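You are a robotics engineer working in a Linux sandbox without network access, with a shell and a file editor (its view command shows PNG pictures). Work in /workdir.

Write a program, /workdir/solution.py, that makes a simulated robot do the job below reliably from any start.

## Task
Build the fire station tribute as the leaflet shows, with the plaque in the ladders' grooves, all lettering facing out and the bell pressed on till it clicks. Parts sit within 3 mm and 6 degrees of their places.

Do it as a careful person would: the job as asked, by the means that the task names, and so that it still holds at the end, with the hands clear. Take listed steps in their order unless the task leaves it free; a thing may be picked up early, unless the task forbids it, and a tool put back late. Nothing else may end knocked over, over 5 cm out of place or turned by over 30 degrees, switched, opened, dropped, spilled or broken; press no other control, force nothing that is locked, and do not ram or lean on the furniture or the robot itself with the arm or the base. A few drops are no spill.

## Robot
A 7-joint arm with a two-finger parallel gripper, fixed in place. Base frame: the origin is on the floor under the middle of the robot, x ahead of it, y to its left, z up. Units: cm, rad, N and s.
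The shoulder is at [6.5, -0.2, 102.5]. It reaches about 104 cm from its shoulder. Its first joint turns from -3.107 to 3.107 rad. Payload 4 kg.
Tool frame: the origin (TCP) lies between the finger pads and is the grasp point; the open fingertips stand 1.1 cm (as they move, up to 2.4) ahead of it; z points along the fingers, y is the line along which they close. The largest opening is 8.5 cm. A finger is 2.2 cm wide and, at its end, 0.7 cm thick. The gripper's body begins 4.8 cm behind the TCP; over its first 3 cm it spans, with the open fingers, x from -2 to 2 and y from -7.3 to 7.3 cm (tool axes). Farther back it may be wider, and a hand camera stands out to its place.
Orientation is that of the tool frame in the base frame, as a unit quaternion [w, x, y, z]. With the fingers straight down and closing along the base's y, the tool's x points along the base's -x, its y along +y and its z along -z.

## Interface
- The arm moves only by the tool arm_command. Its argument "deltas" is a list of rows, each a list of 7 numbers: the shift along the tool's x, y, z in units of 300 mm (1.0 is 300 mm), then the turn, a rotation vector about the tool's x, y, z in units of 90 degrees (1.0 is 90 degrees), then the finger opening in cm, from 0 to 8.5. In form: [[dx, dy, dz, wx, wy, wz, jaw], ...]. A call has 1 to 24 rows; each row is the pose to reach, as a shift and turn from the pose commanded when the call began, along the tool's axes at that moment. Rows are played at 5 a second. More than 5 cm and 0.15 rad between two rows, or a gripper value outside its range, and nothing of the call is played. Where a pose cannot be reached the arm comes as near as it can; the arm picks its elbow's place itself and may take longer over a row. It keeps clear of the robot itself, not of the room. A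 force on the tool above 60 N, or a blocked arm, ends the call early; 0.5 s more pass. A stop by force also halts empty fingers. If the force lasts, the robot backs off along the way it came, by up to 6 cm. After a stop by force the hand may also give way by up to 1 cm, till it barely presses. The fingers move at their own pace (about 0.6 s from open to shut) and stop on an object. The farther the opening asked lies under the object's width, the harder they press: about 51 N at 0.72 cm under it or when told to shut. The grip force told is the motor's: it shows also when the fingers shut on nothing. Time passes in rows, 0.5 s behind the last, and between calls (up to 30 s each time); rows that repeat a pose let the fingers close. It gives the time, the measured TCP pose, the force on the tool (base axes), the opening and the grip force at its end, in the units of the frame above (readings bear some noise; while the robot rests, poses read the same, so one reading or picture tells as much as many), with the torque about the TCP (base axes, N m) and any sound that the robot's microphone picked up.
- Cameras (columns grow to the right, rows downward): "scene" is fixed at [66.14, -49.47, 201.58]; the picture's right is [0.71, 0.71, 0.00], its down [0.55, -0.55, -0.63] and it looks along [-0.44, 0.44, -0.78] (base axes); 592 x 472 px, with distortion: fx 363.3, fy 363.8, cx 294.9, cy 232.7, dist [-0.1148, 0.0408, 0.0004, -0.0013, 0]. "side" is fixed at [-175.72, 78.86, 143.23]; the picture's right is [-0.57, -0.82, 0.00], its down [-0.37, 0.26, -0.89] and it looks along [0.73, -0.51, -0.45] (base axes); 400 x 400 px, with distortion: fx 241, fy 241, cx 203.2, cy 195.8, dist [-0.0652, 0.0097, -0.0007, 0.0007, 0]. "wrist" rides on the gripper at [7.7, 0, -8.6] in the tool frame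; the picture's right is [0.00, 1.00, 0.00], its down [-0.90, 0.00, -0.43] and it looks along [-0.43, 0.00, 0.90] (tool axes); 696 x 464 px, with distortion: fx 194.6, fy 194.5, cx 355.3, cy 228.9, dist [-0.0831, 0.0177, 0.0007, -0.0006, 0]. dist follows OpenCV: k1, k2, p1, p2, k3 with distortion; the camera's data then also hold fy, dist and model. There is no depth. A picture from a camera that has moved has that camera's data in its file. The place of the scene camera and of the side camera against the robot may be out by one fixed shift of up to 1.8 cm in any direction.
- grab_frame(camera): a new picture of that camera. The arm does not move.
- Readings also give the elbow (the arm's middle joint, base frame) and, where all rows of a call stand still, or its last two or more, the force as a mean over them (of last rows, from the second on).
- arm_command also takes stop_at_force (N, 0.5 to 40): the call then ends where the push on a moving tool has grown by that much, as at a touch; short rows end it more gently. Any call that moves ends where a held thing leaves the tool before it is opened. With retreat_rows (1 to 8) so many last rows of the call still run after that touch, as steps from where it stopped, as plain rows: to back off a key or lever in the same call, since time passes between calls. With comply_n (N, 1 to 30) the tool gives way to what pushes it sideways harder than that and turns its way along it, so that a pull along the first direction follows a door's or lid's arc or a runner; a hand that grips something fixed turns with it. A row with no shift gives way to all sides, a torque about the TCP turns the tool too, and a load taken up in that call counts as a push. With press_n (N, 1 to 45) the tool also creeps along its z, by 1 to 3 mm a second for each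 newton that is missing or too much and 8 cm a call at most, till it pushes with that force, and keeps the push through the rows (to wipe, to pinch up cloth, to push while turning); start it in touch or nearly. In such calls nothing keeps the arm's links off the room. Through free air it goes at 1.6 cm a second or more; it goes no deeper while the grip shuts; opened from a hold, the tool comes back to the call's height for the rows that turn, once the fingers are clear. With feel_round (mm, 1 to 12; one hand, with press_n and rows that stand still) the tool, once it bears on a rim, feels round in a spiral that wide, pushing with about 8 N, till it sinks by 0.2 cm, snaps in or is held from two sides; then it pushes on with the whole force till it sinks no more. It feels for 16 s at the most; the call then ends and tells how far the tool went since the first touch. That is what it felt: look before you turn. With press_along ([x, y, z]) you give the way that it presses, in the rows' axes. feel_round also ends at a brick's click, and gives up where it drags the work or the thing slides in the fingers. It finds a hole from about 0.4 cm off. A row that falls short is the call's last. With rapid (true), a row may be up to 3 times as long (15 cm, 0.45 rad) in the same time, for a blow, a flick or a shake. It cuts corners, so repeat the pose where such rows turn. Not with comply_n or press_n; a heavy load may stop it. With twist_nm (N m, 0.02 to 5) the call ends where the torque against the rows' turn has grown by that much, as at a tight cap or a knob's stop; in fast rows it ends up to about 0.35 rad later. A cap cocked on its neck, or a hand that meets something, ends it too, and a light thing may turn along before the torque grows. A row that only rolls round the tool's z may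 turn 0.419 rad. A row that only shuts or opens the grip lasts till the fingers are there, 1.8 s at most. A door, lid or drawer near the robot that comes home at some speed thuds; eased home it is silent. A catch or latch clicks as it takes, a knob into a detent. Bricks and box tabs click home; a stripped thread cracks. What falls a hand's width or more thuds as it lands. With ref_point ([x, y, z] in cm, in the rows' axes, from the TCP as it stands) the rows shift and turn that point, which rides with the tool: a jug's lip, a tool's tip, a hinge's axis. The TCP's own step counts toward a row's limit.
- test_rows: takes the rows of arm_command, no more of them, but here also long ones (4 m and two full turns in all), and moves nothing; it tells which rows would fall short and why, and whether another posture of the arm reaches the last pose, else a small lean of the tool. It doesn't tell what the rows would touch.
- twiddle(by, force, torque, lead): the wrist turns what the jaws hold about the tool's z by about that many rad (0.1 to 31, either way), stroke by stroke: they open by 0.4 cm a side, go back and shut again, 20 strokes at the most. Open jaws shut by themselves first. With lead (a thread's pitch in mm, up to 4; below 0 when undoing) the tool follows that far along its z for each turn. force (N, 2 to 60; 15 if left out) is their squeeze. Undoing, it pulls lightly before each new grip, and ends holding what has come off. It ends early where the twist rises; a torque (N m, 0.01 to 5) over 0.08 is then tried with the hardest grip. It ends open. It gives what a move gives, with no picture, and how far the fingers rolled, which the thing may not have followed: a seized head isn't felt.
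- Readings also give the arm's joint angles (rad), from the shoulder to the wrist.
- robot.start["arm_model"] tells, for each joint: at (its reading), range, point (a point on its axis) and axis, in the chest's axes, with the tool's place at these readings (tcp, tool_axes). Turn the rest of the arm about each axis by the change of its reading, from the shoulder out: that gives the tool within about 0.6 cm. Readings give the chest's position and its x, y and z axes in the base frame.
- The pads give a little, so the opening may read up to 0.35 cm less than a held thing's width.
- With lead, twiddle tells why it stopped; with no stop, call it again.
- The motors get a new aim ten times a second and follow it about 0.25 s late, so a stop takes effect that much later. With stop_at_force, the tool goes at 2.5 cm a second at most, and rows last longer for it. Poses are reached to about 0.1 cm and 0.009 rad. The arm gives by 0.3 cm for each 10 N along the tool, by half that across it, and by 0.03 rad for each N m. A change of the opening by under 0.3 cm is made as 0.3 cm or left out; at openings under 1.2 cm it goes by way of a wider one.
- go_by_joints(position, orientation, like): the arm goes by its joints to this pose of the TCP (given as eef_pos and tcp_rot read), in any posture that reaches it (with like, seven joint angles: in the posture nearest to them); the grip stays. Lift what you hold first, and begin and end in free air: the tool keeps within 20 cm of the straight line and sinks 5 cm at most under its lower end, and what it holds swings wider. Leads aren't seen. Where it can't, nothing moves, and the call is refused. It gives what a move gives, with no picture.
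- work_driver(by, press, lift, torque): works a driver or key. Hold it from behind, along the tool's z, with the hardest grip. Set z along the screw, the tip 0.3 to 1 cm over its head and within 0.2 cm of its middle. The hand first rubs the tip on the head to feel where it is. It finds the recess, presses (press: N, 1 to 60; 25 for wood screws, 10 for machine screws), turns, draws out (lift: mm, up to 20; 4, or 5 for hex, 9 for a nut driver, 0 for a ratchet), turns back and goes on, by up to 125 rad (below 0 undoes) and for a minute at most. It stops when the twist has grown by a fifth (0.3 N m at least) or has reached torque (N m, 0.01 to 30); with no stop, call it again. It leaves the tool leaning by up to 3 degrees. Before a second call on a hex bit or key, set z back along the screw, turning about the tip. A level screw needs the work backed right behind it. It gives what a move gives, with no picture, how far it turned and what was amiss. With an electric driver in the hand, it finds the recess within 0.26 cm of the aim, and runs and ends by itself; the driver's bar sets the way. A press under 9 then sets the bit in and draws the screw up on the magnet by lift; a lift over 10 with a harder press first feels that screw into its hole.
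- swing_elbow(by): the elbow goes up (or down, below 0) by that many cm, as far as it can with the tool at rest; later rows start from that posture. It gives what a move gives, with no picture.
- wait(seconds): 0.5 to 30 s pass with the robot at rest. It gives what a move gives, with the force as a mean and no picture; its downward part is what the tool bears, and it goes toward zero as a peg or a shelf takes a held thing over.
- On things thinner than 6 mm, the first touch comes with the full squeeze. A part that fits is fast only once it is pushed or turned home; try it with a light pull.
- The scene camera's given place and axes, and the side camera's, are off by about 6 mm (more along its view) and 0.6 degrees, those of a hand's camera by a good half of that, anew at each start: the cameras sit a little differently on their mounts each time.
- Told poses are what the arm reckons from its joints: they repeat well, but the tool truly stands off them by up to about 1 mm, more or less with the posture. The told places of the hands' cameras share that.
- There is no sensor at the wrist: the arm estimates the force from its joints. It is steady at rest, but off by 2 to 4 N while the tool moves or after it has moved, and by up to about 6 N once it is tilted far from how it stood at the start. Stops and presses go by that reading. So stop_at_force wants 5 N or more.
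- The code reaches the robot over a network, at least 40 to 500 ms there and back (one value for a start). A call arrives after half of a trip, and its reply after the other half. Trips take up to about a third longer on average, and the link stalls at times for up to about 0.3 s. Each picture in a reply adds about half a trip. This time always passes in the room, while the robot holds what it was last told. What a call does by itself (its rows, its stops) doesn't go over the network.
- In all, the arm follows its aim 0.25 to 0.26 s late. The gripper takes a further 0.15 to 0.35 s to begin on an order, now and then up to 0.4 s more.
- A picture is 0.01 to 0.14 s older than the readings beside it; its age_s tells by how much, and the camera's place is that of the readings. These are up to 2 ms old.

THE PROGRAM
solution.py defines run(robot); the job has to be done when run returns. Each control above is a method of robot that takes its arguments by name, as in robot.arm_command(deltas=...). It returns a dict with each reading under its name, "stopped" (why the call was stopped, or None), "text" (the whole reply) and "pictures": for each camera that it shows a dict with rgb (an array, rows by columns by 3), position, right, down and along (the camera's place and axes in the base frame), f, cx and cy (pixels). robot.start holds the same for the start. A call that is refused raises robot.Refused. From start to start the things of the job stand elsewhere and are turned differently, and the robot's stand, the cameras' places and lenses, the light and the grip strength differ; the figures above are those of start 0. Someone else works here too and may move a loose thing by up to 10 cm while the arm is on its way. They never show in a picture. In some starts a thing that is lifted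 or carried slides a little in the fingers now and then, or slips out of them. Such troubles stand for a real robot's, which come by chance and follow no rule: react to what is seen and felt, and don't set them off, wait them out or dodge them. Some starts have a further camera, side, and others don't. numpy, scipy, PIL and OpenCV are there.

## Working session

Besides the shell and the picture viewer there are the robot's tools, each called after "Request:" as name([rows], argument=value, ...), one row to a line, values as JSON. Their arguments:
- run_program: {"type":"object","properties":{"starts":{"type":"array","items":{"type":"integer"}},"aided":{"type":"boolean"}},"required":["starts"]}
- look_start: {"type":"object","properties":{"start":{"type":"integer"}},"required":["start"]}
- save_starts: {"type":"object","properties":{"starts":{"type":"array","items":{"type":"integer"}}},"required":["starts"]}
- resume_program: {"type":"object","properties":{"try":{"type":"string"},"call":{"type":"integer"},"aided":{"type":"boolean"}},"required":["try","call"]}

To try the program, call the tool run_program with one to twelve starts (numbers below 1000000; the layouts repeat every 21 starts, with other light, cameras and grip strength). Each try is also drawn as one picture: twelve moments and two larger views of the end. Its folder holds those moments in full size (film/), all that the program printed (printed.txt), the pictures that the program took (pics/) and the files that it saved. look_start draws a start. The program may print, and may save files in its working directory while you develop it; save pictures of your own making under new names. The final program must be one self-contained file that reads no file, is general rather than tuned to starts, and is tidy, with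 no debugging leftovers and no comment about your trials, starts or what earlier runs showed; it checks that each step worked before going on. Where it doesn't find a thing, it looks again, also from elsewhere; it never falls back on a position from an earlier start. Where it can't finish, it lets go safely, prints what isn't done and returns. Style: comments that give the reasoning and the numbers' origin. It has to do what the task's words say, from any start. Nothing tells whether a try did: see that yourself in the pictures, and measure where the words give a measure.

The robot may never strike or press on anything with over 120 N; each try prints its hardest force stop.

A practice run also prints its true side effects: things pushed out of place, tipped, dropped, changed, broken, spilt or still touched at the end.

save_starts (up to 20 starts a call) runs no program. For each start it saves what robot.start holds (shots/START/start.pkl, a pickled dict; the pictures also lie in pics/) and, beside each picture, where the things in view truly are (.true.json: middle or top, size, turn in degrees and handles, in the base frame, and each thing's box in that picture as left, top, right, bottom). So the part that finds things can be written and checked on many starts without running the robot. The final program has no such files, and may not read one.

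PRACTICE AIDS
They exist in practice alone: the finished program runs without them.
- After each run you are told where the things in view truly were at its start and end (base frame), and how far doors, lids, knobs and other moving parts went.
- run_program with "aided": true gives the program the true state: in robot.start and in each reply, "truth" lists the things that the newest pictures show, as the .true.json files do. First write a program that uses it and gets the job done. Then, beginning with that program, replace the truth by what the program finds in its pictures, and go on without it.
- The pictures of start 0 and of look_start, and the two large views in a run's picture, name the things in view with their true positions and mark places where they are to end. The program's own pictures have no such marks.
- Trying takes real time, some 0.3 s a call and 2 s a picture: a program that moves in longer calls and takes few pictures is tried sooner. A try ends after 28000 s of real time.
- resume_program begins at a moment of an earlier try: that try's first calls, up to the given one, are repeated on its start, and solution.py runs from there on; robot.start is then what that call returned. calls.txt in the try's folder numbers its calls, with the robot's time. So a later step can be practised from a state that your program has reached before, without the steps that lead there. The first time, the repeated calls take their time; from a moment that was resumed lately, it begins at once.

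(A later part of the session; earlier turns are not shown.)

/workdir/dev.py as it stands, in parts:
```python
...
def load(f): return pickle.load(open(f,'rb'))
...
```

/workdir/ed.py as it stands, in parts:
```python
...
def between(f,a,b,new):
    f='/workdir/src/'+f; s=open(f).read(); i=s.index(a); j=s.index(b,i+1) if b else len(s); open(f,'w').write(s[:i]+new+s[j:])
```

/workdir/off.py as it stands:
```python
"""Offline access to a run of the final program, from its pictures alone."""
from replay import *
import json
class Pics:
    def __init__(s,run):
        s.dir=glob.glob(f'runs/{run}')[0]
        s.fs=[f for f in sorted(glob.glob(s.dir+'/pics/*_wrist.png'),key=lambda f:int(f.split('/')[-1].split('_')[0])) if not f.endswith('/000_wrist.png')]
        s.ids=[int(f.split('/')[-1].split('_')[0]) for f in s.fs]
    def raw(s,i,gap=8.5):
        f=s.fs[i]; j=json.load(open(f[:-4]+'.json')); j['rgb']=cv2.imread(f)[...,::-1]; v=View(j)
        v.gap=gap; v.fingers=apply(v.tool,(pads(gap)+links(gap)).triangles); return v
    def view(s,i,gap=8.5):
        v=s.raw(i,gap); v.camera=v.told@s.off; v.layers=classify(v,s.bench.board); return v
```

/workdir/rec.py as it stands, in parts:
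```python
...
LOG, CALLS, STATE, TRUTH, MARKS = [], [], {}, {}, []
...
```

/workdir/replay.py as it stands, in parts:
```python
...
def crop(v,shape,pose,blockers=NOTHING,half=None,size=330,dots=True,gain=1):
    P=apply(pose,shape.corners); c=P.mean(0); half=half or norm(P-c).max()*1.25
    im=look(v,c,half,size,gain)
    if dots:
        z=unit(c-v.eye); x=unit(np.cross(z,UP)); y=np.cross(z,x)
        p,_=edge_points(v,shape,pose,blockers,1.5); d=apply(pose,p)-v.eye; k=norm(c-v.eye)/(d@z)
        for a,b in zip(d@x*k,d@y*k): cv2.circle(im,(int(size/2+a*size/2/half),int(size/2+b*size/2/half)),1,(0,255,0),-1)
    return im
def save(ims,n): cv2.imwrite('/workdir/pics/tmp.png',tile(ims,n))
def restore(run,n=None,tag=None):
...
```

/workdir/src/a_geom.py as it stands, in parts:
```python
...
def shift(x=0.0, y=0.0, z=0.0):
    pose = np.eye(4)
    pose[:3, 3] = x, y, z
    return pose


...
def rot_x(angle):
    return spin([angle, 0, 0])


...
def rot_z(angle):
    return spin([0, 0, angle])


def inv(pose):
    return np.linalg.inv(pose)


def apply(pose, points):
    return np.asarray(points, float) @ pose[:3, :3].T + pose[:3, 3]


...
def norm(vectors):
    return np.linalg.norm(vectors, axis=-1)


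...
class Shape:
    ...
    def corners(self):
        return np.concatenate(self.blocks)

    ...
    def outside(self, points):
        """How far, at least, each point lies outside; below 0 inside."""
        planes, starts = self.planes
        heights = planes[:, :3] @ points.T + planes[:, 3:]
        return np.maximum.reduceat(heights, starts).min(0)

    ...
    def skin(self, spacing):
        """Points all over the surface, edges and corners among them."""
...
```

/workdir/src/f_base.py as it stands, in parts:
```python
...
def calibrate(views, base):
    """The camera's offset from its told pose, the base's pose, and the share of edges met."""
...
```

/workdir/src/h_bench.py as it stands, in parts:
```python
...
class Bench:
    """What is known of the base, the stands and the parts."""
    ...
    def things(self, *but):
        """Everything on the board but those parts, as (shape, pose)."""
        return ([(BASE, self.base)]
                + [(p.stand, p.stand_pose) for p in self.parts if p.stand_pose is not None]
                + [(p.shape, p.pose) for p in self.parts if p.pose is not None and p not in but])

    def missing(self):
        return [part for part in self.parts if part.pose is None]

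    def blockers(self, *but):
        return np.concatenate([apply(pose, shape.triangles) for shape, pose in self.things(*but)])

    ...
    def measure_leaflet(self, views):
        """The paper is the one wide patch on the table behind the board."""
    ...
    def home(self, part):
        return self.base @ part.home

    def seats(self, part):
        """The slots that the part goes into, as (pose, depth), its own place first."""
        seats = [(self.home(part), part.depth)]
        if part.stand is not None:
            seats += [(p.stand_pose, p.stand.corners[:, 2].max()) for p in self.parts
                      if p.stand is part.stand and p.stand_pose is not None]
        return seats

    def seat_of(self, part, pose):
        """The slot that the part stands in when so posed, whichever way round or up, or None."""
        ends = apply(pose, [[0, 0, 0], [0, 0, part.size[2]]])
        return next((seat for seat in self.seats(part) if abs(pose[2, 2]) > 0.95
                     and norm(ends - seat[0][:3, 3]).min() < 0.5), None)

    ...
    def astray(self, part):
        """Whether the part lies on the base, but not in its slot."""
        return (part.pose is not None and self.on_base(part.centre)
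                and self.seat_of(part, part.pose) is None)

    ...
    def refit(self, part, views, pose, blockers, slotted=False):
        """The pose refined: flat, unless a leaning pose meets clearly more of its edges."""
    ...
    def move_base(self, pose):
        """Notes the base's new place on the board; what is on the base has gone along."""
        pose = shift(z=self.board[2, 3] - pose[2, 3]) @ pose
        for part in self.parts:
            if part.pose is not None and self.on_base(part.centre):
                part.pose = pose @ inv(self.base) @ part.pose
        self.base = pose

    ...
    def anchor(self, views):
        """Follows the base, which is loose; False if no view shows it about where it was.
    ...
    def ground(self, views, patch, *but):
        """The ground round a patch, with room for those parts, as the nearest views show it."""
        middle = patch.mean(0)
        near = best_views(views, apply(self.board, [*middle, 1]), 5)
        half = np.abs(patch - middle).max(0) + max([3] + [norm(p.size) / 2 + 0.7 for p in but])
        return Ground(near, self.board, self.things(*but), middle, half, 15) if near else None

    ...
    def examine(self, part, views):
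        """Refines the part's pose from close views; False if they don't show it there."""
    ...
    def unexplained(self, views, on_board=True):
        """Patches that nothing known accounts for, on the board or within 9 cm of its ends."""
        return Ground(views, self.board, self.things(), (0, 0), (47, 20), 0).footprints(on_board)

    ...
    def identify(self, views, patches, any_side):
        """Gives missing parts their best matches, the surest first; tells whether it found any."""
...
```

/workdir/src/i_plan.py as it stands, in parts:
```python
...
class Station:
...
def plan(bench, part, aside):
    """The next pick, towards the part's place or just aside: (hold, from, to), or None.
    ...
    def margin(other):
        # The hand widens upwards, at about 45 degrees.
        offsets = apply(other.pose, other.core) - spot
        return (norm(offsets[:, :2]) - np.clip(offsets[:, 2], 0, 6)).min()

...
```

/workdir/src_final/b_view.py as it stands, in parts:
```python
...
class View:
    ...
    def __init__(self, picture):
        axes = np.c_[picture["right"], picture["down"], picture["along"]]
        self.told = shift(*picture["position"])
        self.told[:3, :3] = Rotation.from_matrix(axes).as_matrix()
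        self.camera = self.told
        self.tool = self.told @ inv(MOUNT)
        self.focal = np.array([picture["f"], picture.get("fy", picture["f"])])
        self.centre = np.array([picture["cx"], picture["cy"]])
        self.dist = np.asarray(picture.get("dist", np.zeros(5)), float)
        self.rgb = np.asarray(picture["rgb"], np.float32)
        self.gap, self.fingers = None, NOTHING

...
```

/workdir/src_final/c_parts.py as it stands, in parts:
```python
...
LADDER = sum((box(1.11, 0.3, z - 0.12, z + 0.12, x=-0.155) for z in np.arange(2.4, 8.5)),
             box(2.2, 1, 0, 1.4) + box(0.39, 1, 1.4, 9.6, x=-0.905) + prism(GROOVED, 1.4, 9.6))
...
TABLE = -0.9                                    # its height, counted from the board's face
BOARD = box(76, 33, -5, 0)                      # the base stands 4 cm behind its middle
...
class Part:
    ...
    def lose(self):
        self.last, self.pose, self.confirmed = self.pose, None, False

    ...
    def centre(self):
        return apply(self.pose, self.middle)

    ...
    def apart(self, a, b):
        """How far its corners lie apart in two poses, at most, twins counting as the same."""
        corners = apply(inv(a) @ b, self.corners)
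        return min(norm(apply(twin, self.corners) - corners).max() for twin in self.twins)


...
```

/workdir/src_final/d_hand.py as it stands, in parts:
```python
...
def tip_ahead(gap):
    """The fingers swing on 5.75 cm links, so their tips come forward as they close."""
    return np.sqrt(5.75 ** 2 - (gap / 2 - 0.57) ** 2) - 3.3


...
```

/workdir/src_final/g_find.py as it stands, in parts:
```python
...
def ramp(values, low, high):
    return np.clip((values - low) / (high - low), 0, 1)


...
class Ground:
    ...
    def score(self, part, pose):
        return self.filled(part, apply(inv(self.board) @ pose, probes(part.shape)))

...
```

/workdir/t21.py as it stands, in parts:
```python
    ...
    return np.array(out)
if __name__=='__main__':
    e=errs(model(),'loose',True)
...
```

```bash
cd /workdir && cat >> off.py <<'E'
def setup(run,base_xy,yaw,first=1,placed=6):
    p=Pics(run)
    views=[p.raw(first+k,g) for k,g in enumerate((8.5,8.5,3.0,3.0,0.0,8.5))]
    p.off,base,met=calibrate(views,shift(*base_xy,74.9)@rot_z(yaw)); print('cal',met,base[:3,3])
    p.bench=b=Bench(base)
    vs=[p.view(i) for i in range(first+6,first+15)]
    b.measure_leaflet(vs)
    while b.identify(vs,b.unexplained(vs),False): pass
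    for q in b.parts[:placed]: q.pose=b.home(q); q.confirmed=True
    pickle.dump((p.off,b.base,b.leaflet,[(q.pose,q.stand_pose) for q in b.parts]),open(p.dir+'/state.pkl','wb'))
def again(run):
    p=Pics(run); p.off,base,leaf,ps=load(p.dir+'/state.pkl'); p.bench=b=Bench(base); b.leaflet=leaf
    for q,(a,c) in zip(b.parts,ps): q.pose,q.stand_pose=a,c
    return p,b
E
cat > q.py <<'E'
from off import *
setup('029_start105',(49.0,46.2),-45)
p,b=again('029_start105'); print(b.leaflet,[(q.name[:5],None if q.pose is None else q.centre.round(0)) for q in b.parts])
ims=[]
for i in list(range(84,96))+[124,125,126,127,147,148,149,150]:
    im=cv2.resize(cv2.imread(p.fs[i]),(330,220)); cv2.putText(im,f'{i}:{p.ids[i]}',(5,20),0,.7,(0,255,0),2); ims.append(im)
cv2.imwrite('pics/tmp.png',np.vstack([np.hstack(ims[k:k+4]) for k in range(0,20,4)]))
E
python q.py; sed -n '290,325p' runs/029_start105/calls.txt | tr '\n' ';'
```

```text
cal 0.6871987433821348 [49.   46.27 74.82]
(np.float64(-29.0), np.float64(16.0), np.float64(19.25)) [('black', array([42., 48., 77.])), ('gold ', array([44., 41., 77.])), ('white', array([51., 39., 77.])), ('digit', array([45., 44., 78.])), ('digit', array([47., 42., 78.])), ('hydra', array([44., 49., 80.])), ('left ', array([65., 37., 80.])), ('right', array([70., 32., 80.])), ('plaqu', array([61., 28., 79.])), ('beam', array([52., 16., 76.])), ('bell', array([35., 39., 76.]))]
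290 602.2 s grab_frame;291 606.5 s arm_command;292 610.5 s arm_command;293 610.6 s grab_frame;294 615.2 s arm_command;295 615.2 s grab_frame;296 619.5 s arm_command;297 623.5 s arm_command;298 623.6 s grab_frame;299 630.1 s arm_command;300 630.1 s grab_frame;301 631.7 s arm_command;302 634.1 s arm_command;303 635.7 s arm_command;304 637.5 s arm_command;305 640.8 s arm_command;306 642.3 s arm_command;307 643.9 s arm_command;308 645.3 s arm_command;309 649.5 s arm_command;310 649.6 s grab_frame;311 651.5 s arm_command;312 651.5 s grab_frame;313 653.9 s arm_command;314 653.9 s grab_frame;315 656.5 s arm_command;316 656.5 s grab_frame;317 659.1 s arm_command;318 659.1 s grab_frame;319 661.9 s arm_command;320 661.9 s grab_frame;321 664.6 s arm_command;322 664.7 s grab_frame;323 667.2 s arm_command;324 667.3 s grab_frame;325 669.9 s arm_command;
```

View /workdir/pics/tmp.png

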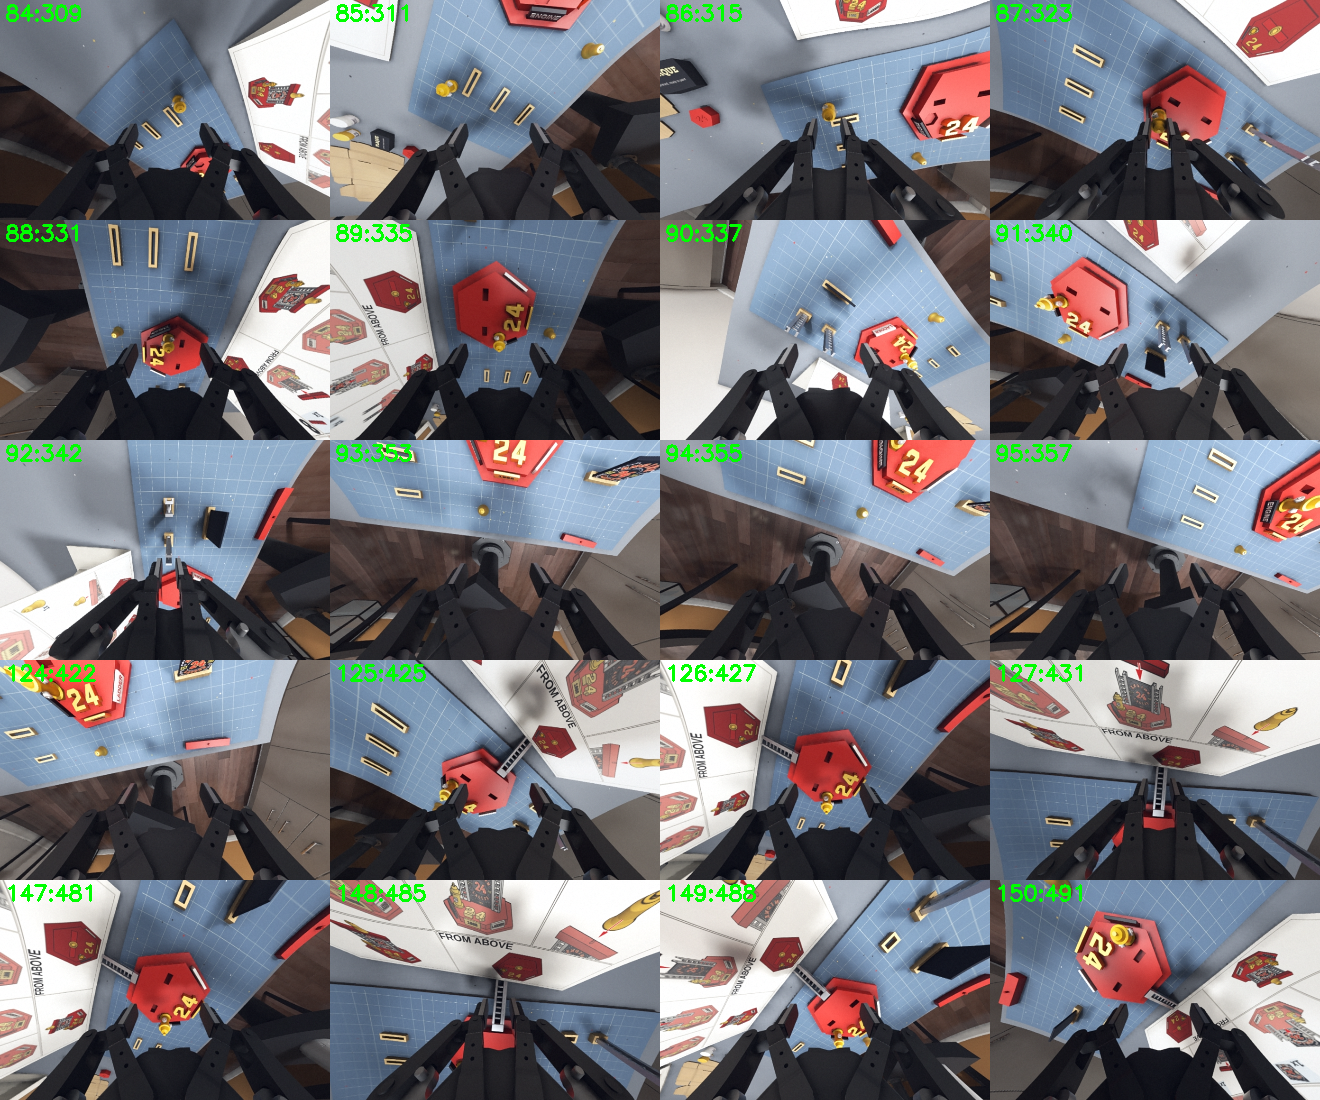

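```bash
cd /workdir && cat > q.py <<'E'
from off import *
p,b=again('029_start105'); STATE['echo']=True
L=b.parts[6]; L.lose()
def survey(a):
    vs=[p.view(i) for i in range(a,a+9)]
    for ob in (True,False):
        if b.missing():
            P=b.unexplained(vs,ob); print('patches',[(x.mean(0).round(0),len(x)) for x in P]); b.identify(vs,P,True)
def show(t):
    if L.pose is not None: print(t,'centre',L.centre,'base frame',apply(inv(b.base),L.centre),'axis',(inv(b.base)@L.pose)[:3,2],'y',(inv(b.base)@L.pose)[:3,1])
    else: print(t,None)
for a in (93,116,129,152,161,201):
    print('== survey',a); L.lose(); L.fallen=a>93; survey(a); show('found')
    if a==116 and L.pose is not None:
        vs=[p.view(125),p.view(126)]; b.anchor(vs); print(b.examine(L,vs)); show('examined')
        pickle.dump(L.pose,open('/tmp/L.pkl','wb'))
E
time python q.py 2>&1 | cut -c1-190; sed -n '385,400p;434,448p' runs/029_start105/calls.txt | tr '\n' ';'
```

```text
== survey 93
patches [(array([28.,  8.]), 39)]
   0 left ladder  match    score=0.28 met=0.34 shade=0.53 merit=0.68 up=[-0. -0.  1.]
   0 left ladder  match    score=0.21 met=0.31 shade=0.43 merit=0.6 up=[-0.  0.  1.]
found centre [71.6  30.46 79.62] base frame [27.16  4.77  4.8 ] axis [-0.  0.  1.] y [-0.19 -0.98  0.  ]
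== survey 116
patches [(array([ 1., 14.]), 218)]
patches []
found None
== survey 129
patches [(array([ 1., 14.]), 241)]
patches []
found None
== survey 152
patches [(array([ 1., 15.]), 206)]
   0 left ladder  match    score=0.27 met=0.3 shade=0.84 merit=0.7 up=[ 0. -1. -0.]
found centre [58.87 53.86 76.52] base frame [ 1.62 12.34  1.7 ] axis [ 0.19  0.98 -0.  ] y [ 0. -0. -1.]
== survey 161
patches [(array([ 2., 14.]), 217)]
   0 left ladder  match    score=0.29 met=0.32 shade=0.61 merit=0.68 up=[ 0.06 -0.86 -0.5 ]
found centre [56.31 52.77 76.91] base frame [0.58 9.76 2.09] axis [ 0.26  0.83 -0.5 ] y [-0.08 -0.5  -0.86]
== survey 201
patches [(array([ 1., 15.]), 194)]
   0 left ladder  match    score=0.34 met=0.34 shade=0.41 merit=0.68 up=[-0.02 -1.    0.09]
   0 left ladder  match    score=0.14 met=0.31 shade=0.43 merit=0.57 up=[ 0.  0. -1.]
found centre [56.29 52.81 75.95] base frame [0.54 9.78 1.13] axis [-1.    0.01  0.09] y [-0.09 -0.01 -1.  ]
385 864.9 s arm_command;386 867.7 s arm_command;387 869.2 s arm_command;388 871.0 s arm_command;389 872.8 s arm_command;390 874.4 s arm_command;391 877.6 s arm_command;392 877.7 s grab_frame;393 880.3 s arm_command;394 880.4 s grab_frame;395 882.7 s arm_command;396 882.7 s grab_frame;397 885.5 s arm_command;398 885.5 s grab_frame;399 887.6 s arm_command;400 887.7 s grab_frame;434 1009.1 s arm_command;435 1009.2 s grab_frame;436 1011.0 s arm_command;437 1014.4 s arm_command;438 1014.4 s grab_frame;439 1018.6 s arm_command;440 1022.6 s arm_command;441 1022.7 s grab_frame;442 1040.3 s arm_command;443 1043.5 s arm_command;444 1046.5 s arm_command;445 1048.8 s arm_command;446 1048.9 s grab_frame;447 1050.8 s arm_command;448 1053.6 s arm_command;
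real	2m7.529s
user	3m53.744s
sys	0m8.542s
```

```bash
cd /workdir && cat > q.py <<'E'
from off import *
p,b=again('029_start105'); STATE['echo']=True
L=b.parts[6]; L.lose(); L.fallen=True
vs=[p.view(125),p.view(126)]; b.anchor(vs); bl=b.blockers(L)
res=[]
for yaw in (0,-5,-10,-15):
  for tilt in (-8,-13,-18):
    for fl in (0,180):
      g=b.base@shift(1.1,11.6,1.05)@rot_z(yaw)@rot_x(-90+tilt)@rot_z(fl)@shift(*-L.middle)
      res.append(b.refit(L,vs,g,bl))
res.sort(key=lambda r:-r[1]); print([round(r[1],2) for r in res])
T=res[0][0]; L.pose=T; print(apply(inv(b.base),L.centre),(inv(b.base)@T)[:3,:3]); pickle.dump(T,open('/tmp/L.pkl','wb'))
ims=[crop(v,LADDER,T,bl) for v in vs]
L.pose=None
for a in (116,129,152,161,201):
    sv=[p.view(i) for i in range(a,a+9)]; P=b.unexplained(sv,True)[0]; g=b.ground(sv,P)
    print(a,'score',g.score(L,T),'met',b.refit(L,g.views[:4],T,bl)[1],'patch',P.min(0),P.max(0),'true',apply(inv(b.board)@T,L.middle),[round(norm(v.eye-T[:3,3])) for v in g.views])
ims+=[crop(v,LADDER,T,bl) for v in g.views[:2]]
save(ims,4)
L.pose=T
print('astray',b.astray(L))
import time; t=time.time(); leg=plan(b,L,b.astray(L)); print(time.time()-t)
if leg: h=leg[0]; print(h.width,apply(h.frame,[0,0,tip_ahead(h.width)]),h.grip is not None,(T@h.frame)[:3,2],leg[2].pose[2,:3])
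E
time python q.py 2>&1 | cut -c1-190
```

```text
   0              anchor   met=[0.73 0.68] d=[-0.   -0.03 -0.03  0.03  0.01 -0.01  0.02 -0.04]
[np.float64(0.24), np.float64(0.24), np.float64(0.24), np.float64(0.24), np.float64(0.24), np.float64(0.24), np.float64(0.24), np.float64(0.14), np.float64(0.06), np.float64(0.06), np.float6
[ 1.16 11.58  1.05] [[ 1.   -0.    0.  ]
 [-0.   -0.31  0.95]
 [-0.   -0.95 -0.31]]
116 score 0.3063276113975557 met 0.19217769746098828 patch [-0.4 13.2] [ 3.2 16. ] true [ 1.17 15.58  1.05] [26, 27, 39, 43, 45]
129 score 0.31040843857767136 met 0.21283157588942753 patch [-1.  13.2] [ 3.6 16. ] true [ 1.17 15.58  1.05] [26, 28, 38, 39, 44]
152 score 0.3467949359313159 met 0.19531516752049843 patch [-0.2 13.2] [ 2.4 16. ] true [ 1.17 15.58  1.05] [26, 27, 39, 40]
161 score 0.3017250466972814 met 0.24325623071780095 patch [ 0.  13.2] [ 3.4 16. ] true [ 1.17 15.58  1.05] [26, 26, 34, 40, 41]
201 score 0.32316697960299595 met 0.16804571843956112 patch [-0.2 13.2] [ 2.4 16. ] true [ 1.17 15.58  1.05] [26, 27, 42, 42]
astray False
5.369885444641113
2.2 [-0.   -0.26  7.05] True [ 0.15  0.15 -0.98] [ 0. -1.  0.]
real	0m15.262s
user	0m23.457s
sys	0m0.265s
```

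View /workdir/pics/tmp.png

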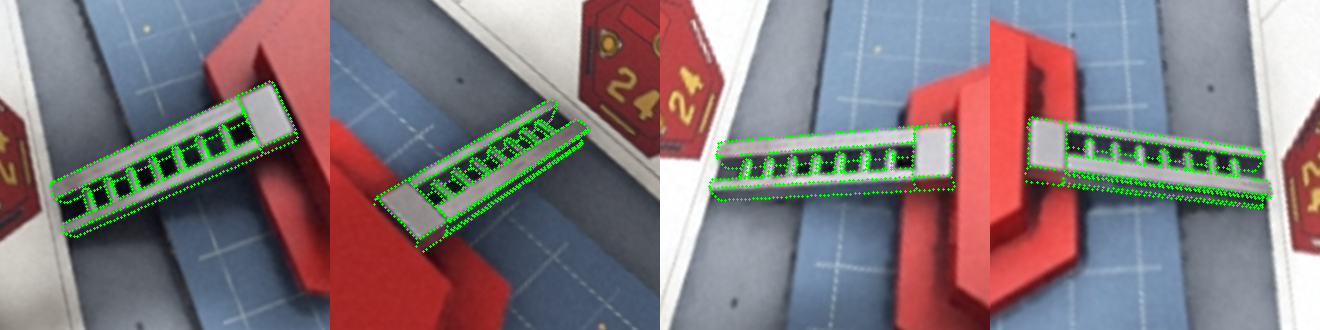

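```bash
cd /workdir && cat > q2.py <<'E'
from ed import *
between('h_bench.py','''    def clearance(self, points, slack, *but):''','''    def measure_leaflet(''','''    def gaps(self, points, *but):
        """How far each point lies from the table, the board and all on it but those parts."""
        gaps = points[:, 2] - self.board[2, 3] - TABLE
        # The board's height is known best, and a touch does it no harm, so it gets less margin.
        for shape, pose in [(BOARD, shift(z=-0.06) @ self.board), *self.things(*but)]:
            local = apply(inv(pose), points)
            near = ((local > shape.corners.min(0) - 2) & (local < shape.corners.max(0) + 2)).all(1)
            if near.any():
                gaps[near] = np.minimum(gaps[near], shape.outside(local[near]))
        return gaps

    def clearance(self, points, slack, *but):
        """How near the points come to anything but those parts."""
        (x, y, z), (left, right, foot) = apply(inv(self.board), points).T, self.leaflet
        # The leaflet leans back by 36 degrees.
        paper = np.maximum.reduce([0.81 * (foot - y) + 0.58 * (z + 0.6), left - x, x - right])
        return (np.minimum(self.gaps(points, *but), paper) - slack).min()

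''')
between('h_bench.py','''        if self.seat_of(part, free) is None:''','''    def move_base(''','''        return free, met - self.unlikely(part, free)

    def unlikely(self, part, pose):
        """What a fit loses if the part would hang in the air, or reach into what it lies on."""
        if self.seat_of(part, pose) is not None:
            return 0
        points = apply(pose, part.shape.skin(0.3))
        afloat = ramp(self.clearance(points, 0, part), 0.3, 0.45)
        # The slots aren't cut out of the shapes, so what may lie in one is left out.
        for other in self.parts:
            for seat, depth in self.seats(other):
                local = apply(inv(seat), points)
                points = points[(other.shape.outside(local) > 0.15) | (local[:, 2] > depth)]
        return 0.15 * afloat + 0.45 * ramp(-self.gaps(points, part).min(initial=0), 0.25, 0.55)

''')
E
python q2.py; ./mk.sh "rec.py"; cat dev.py | head; cat > q.py <<'E'
from off import *
p,b=again('029_start105'); STATE['echo']=True
L=b.parts[6]; T=load('/tmp/L.pkl')
for a in (116,129,152,161,201):
    print('== survey',a); L.lose(); L.fallen=True
    vs=[p.view(i) for i in range(a,a+9)]
    b.identify(vs,b.unexplained(vs,True),True)
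    print(L.pose is not None and L.apart(L.pose,T))
E
time python q.py 2>&1 | cut -c1-190
```

```text
import glob,pickle,json,sys
for f in sorted(glob.glob('/workdir/src/*.py')): exec(compile(open(f).read(),f,'exec'))
def load(f): return pickle.load(open(f,'rb'))
np.set_printoptions(precision=3,suppress=True,linewidth=170)
== survey 116
   0 left ladder  match    score=0.29 met=0.64 shade=0.82 merit=1.04 up=[-0.   -0.95 -0.31]
0.0772369281404256
== survey 129
   0 left ladder  match    score=0.31 met=0.54 shade=0.84 merit=0.95 up=[-0.01 -0.96 -0.29]
0.3118525874288022
== survey 152
   0 left ladder  match    score=0.32 met=0.58 shade=0.84 merit=1.0 up=[0.01 0.95 0.31]
9.794354141733931
== survey 161
   0 left ladder  match    score=0.33 met=0.7 shade=0.82 merit=1.11 up=[-0.   -0.95 -0.31]
0.061642478533914385
== survey 201
   0 left ladder  match    score=0.34 met=0.46 shade=0.84 merit=0.88 up=[-0.25 -0.92 -0.3 ]
   0 left ladder  match    score=0.14 met=0.31 shade=0.43 merit=0.57 up=[ 0.  0. -1.]
0.6267901875347467
real	1m32.081s
user	2m52.684s
sys	0m2.045s
```

```bash
cd /workdir && cat > sheet.py <<'E'
"""Lists the surveys of a run of the final program, and draws one picture of each."""
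from off import *
def surveys(p):
    d=np.diff(p.ids); out=[]; i=0
    Z=[json.load(open(f[:-4]+'.json'))['position'] for f in p.fs]
    while i+8<len(p.ids):
        P=np.array(Z[i:i+9])
        if (d[i:i+8]<=3).all() and np.ptp(P[:,:2],axis=0).max()>35 and np.ptp(P[:,2])<3: out.append(i); i+=9
        else: i+=1
    return out
if __name__=='__main__':
    ims=[]
    for run in sys.argv[1:]:
        p=Pics(run); S=surveys(p); print(run,[(i,p.ids[i]) for i in S])
        for i in S[1:]:
            for k in (-1,4,5):
                im=cv2.resize(cv2.imread(p.fs[i+k])[:330,100:600],(250,165)); cv2.putText(im,f'{run[9:]} {i+k}',(5,15),0,.5,(0,255,0),2); ims.append(im)
    while len(ims)%6: ims.append(ims[0]*0)
    cv2.imwrite('pics/tmp.png',np.vstack([np.hstack(ims[k:k+6]) for k in range(0,len(ims),6)]))
E
python sheet.py 029_start102 029_start107 029_start108
```

```text
029_start102 [(7, 26), (37, 162), (135, 733)]
029_start107 [(7, 26), (31, 137), (80, 331), (128, 519), (154, 584)]
029_start108 [(7, 26), (43, 188)]
```

View /workdir/pics/tmp.png

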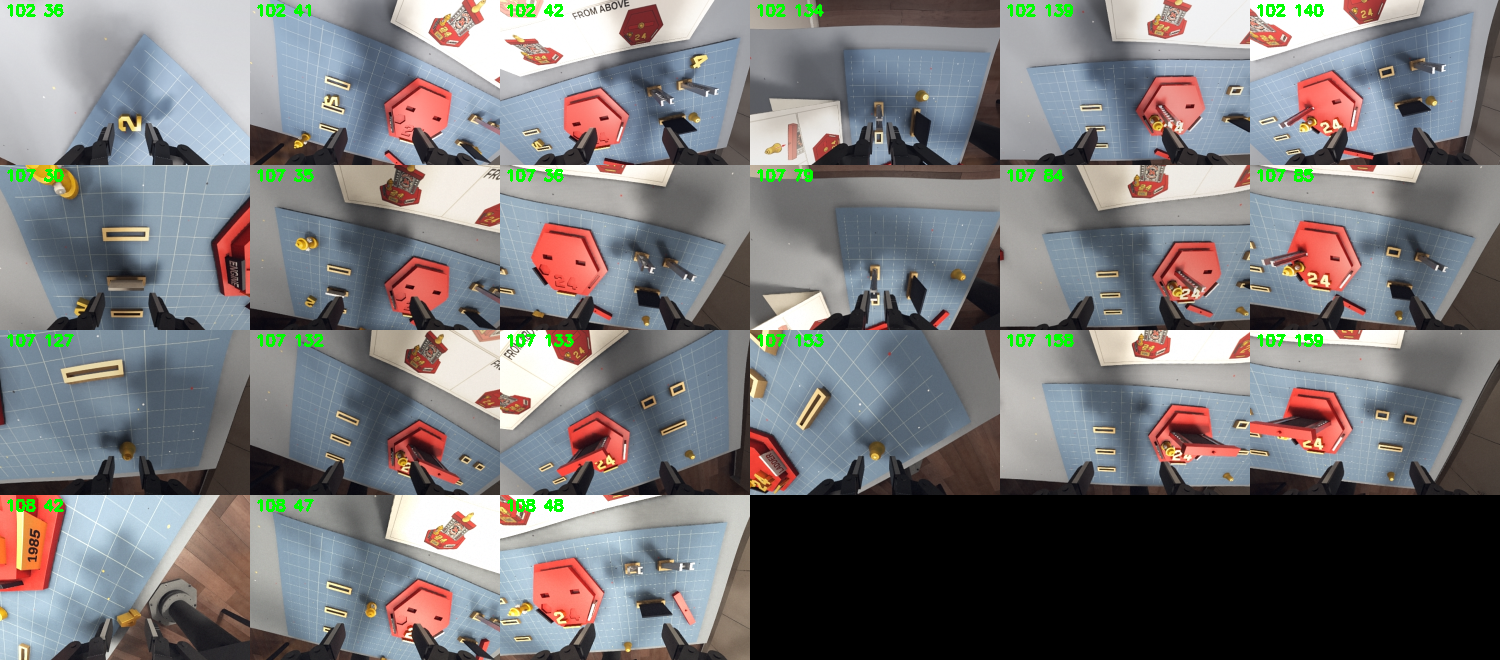

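```bash
cd /workdir && ls && wc -l src/*.py && cat mk.sh && cat fin.py
```

```text
ba.py
brief.py
cal0.pkl
cal6.pkl
dev.py
ed.py
exp1.py
exp2.py
exp3.py
exp4.py
exp5.py
explib.py
fin.py
final_v1.txt
goon.py
hyd.pkl
lg.sh
mk.sh
off.py
pics
q.py
q2.py
rec.py
replay.py
runs
sab.py
sheet.py
shots
solution.py
src
src_021
src_025
src_026
src_028
src_final
start0
t1.py
t10.py
t11.py
t12.py
t13.py
t14.py
t15.py
t16.py
t17.py
t18.py
t19.py
t2.py
t20.py
t21.py
t3.py
t4.py
t5.py
t6.py
t7.py
t8.py
t9.py
tab.py
truth.py
vis.py
why.py
   240 src/a_geom.py
   158 src/b_view.py
   171 src/c_parts.py
    53 src/d_hand.py
   176 src/e_arm.py
    92 src/f_base.py
   224 src/g_find.py
   338 src/h_bench.py
   326 src/i_plan.py
   488 src/j_work.py
  2266 total
#!/bin/bash
# ./mk.sh "rec.py sab.py" "extra python line"
cat src/*.py $1 > solution.py; [ -n "$2" ] && printf '\n%s\n' "$2" >> solution.py; python -c "import solution"
"""Builds the final solution.py: the sources without their trace lines."""
import glob, re, ast, sys
text=''.join(open(f).read() for f in sorted(glob.glob('/workdir/src/*.py')))
text=''.join(l for l in text.splitlines(True) if not re.match(r'\s*trace\(',l))
assert 'trace' not in text
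tree=ast.parse(text)
for i,l in enumerate(text.splitlines(),1):
    if len(l)>100 or l!=l.rstrip(): print('long',i,l)
names=[n.id for n in ast.walk(tree) if isinstance(n,ast.Name) and isinstance(n.ctx,ast.Load)]+[n.attr for n in ast.walk(tree) if isinstance(n,ast.Attribute) and isinstance(n.ctx,ast.Load)]
for n in ast.walk(tree):
    if isinstance(n,(ast.FunctionDef,ast.ClassDef)) and n.name not in names and not n.name.startswith('__'): print('unused def',n.name)
    if isinstance(n,ast.Attribute) and isinstance(n.ctx,ast.Store) and n.attr not in names: print('unused attr',n.attr)
    if isinstance(n,ast.alias) and (n.asname or n.name) not in names: print('unused import',n.name)
    if isinstance(n,(ast.FunctionDef,ast.Module)):
        loads={m.id for m in ast.walk(n) if isinstance(m,ast.Name) and isinstance(m.ctx,ast.Load)}
        st={m.id for m in ast.walk(n) if isinstance(m,ast.Name) and isinstance(m.ctx,ast.Store)}
        if isinstance(n,ast.FunctionDef): st|={a.arg for a in n.args.args}
        for u in st-loads-{'_','self'}: print('unused',getattr(n,'name','module'),u)
open(sys.argv[1],'w').write(text); print(len(text.splitlines()),'lines')
```

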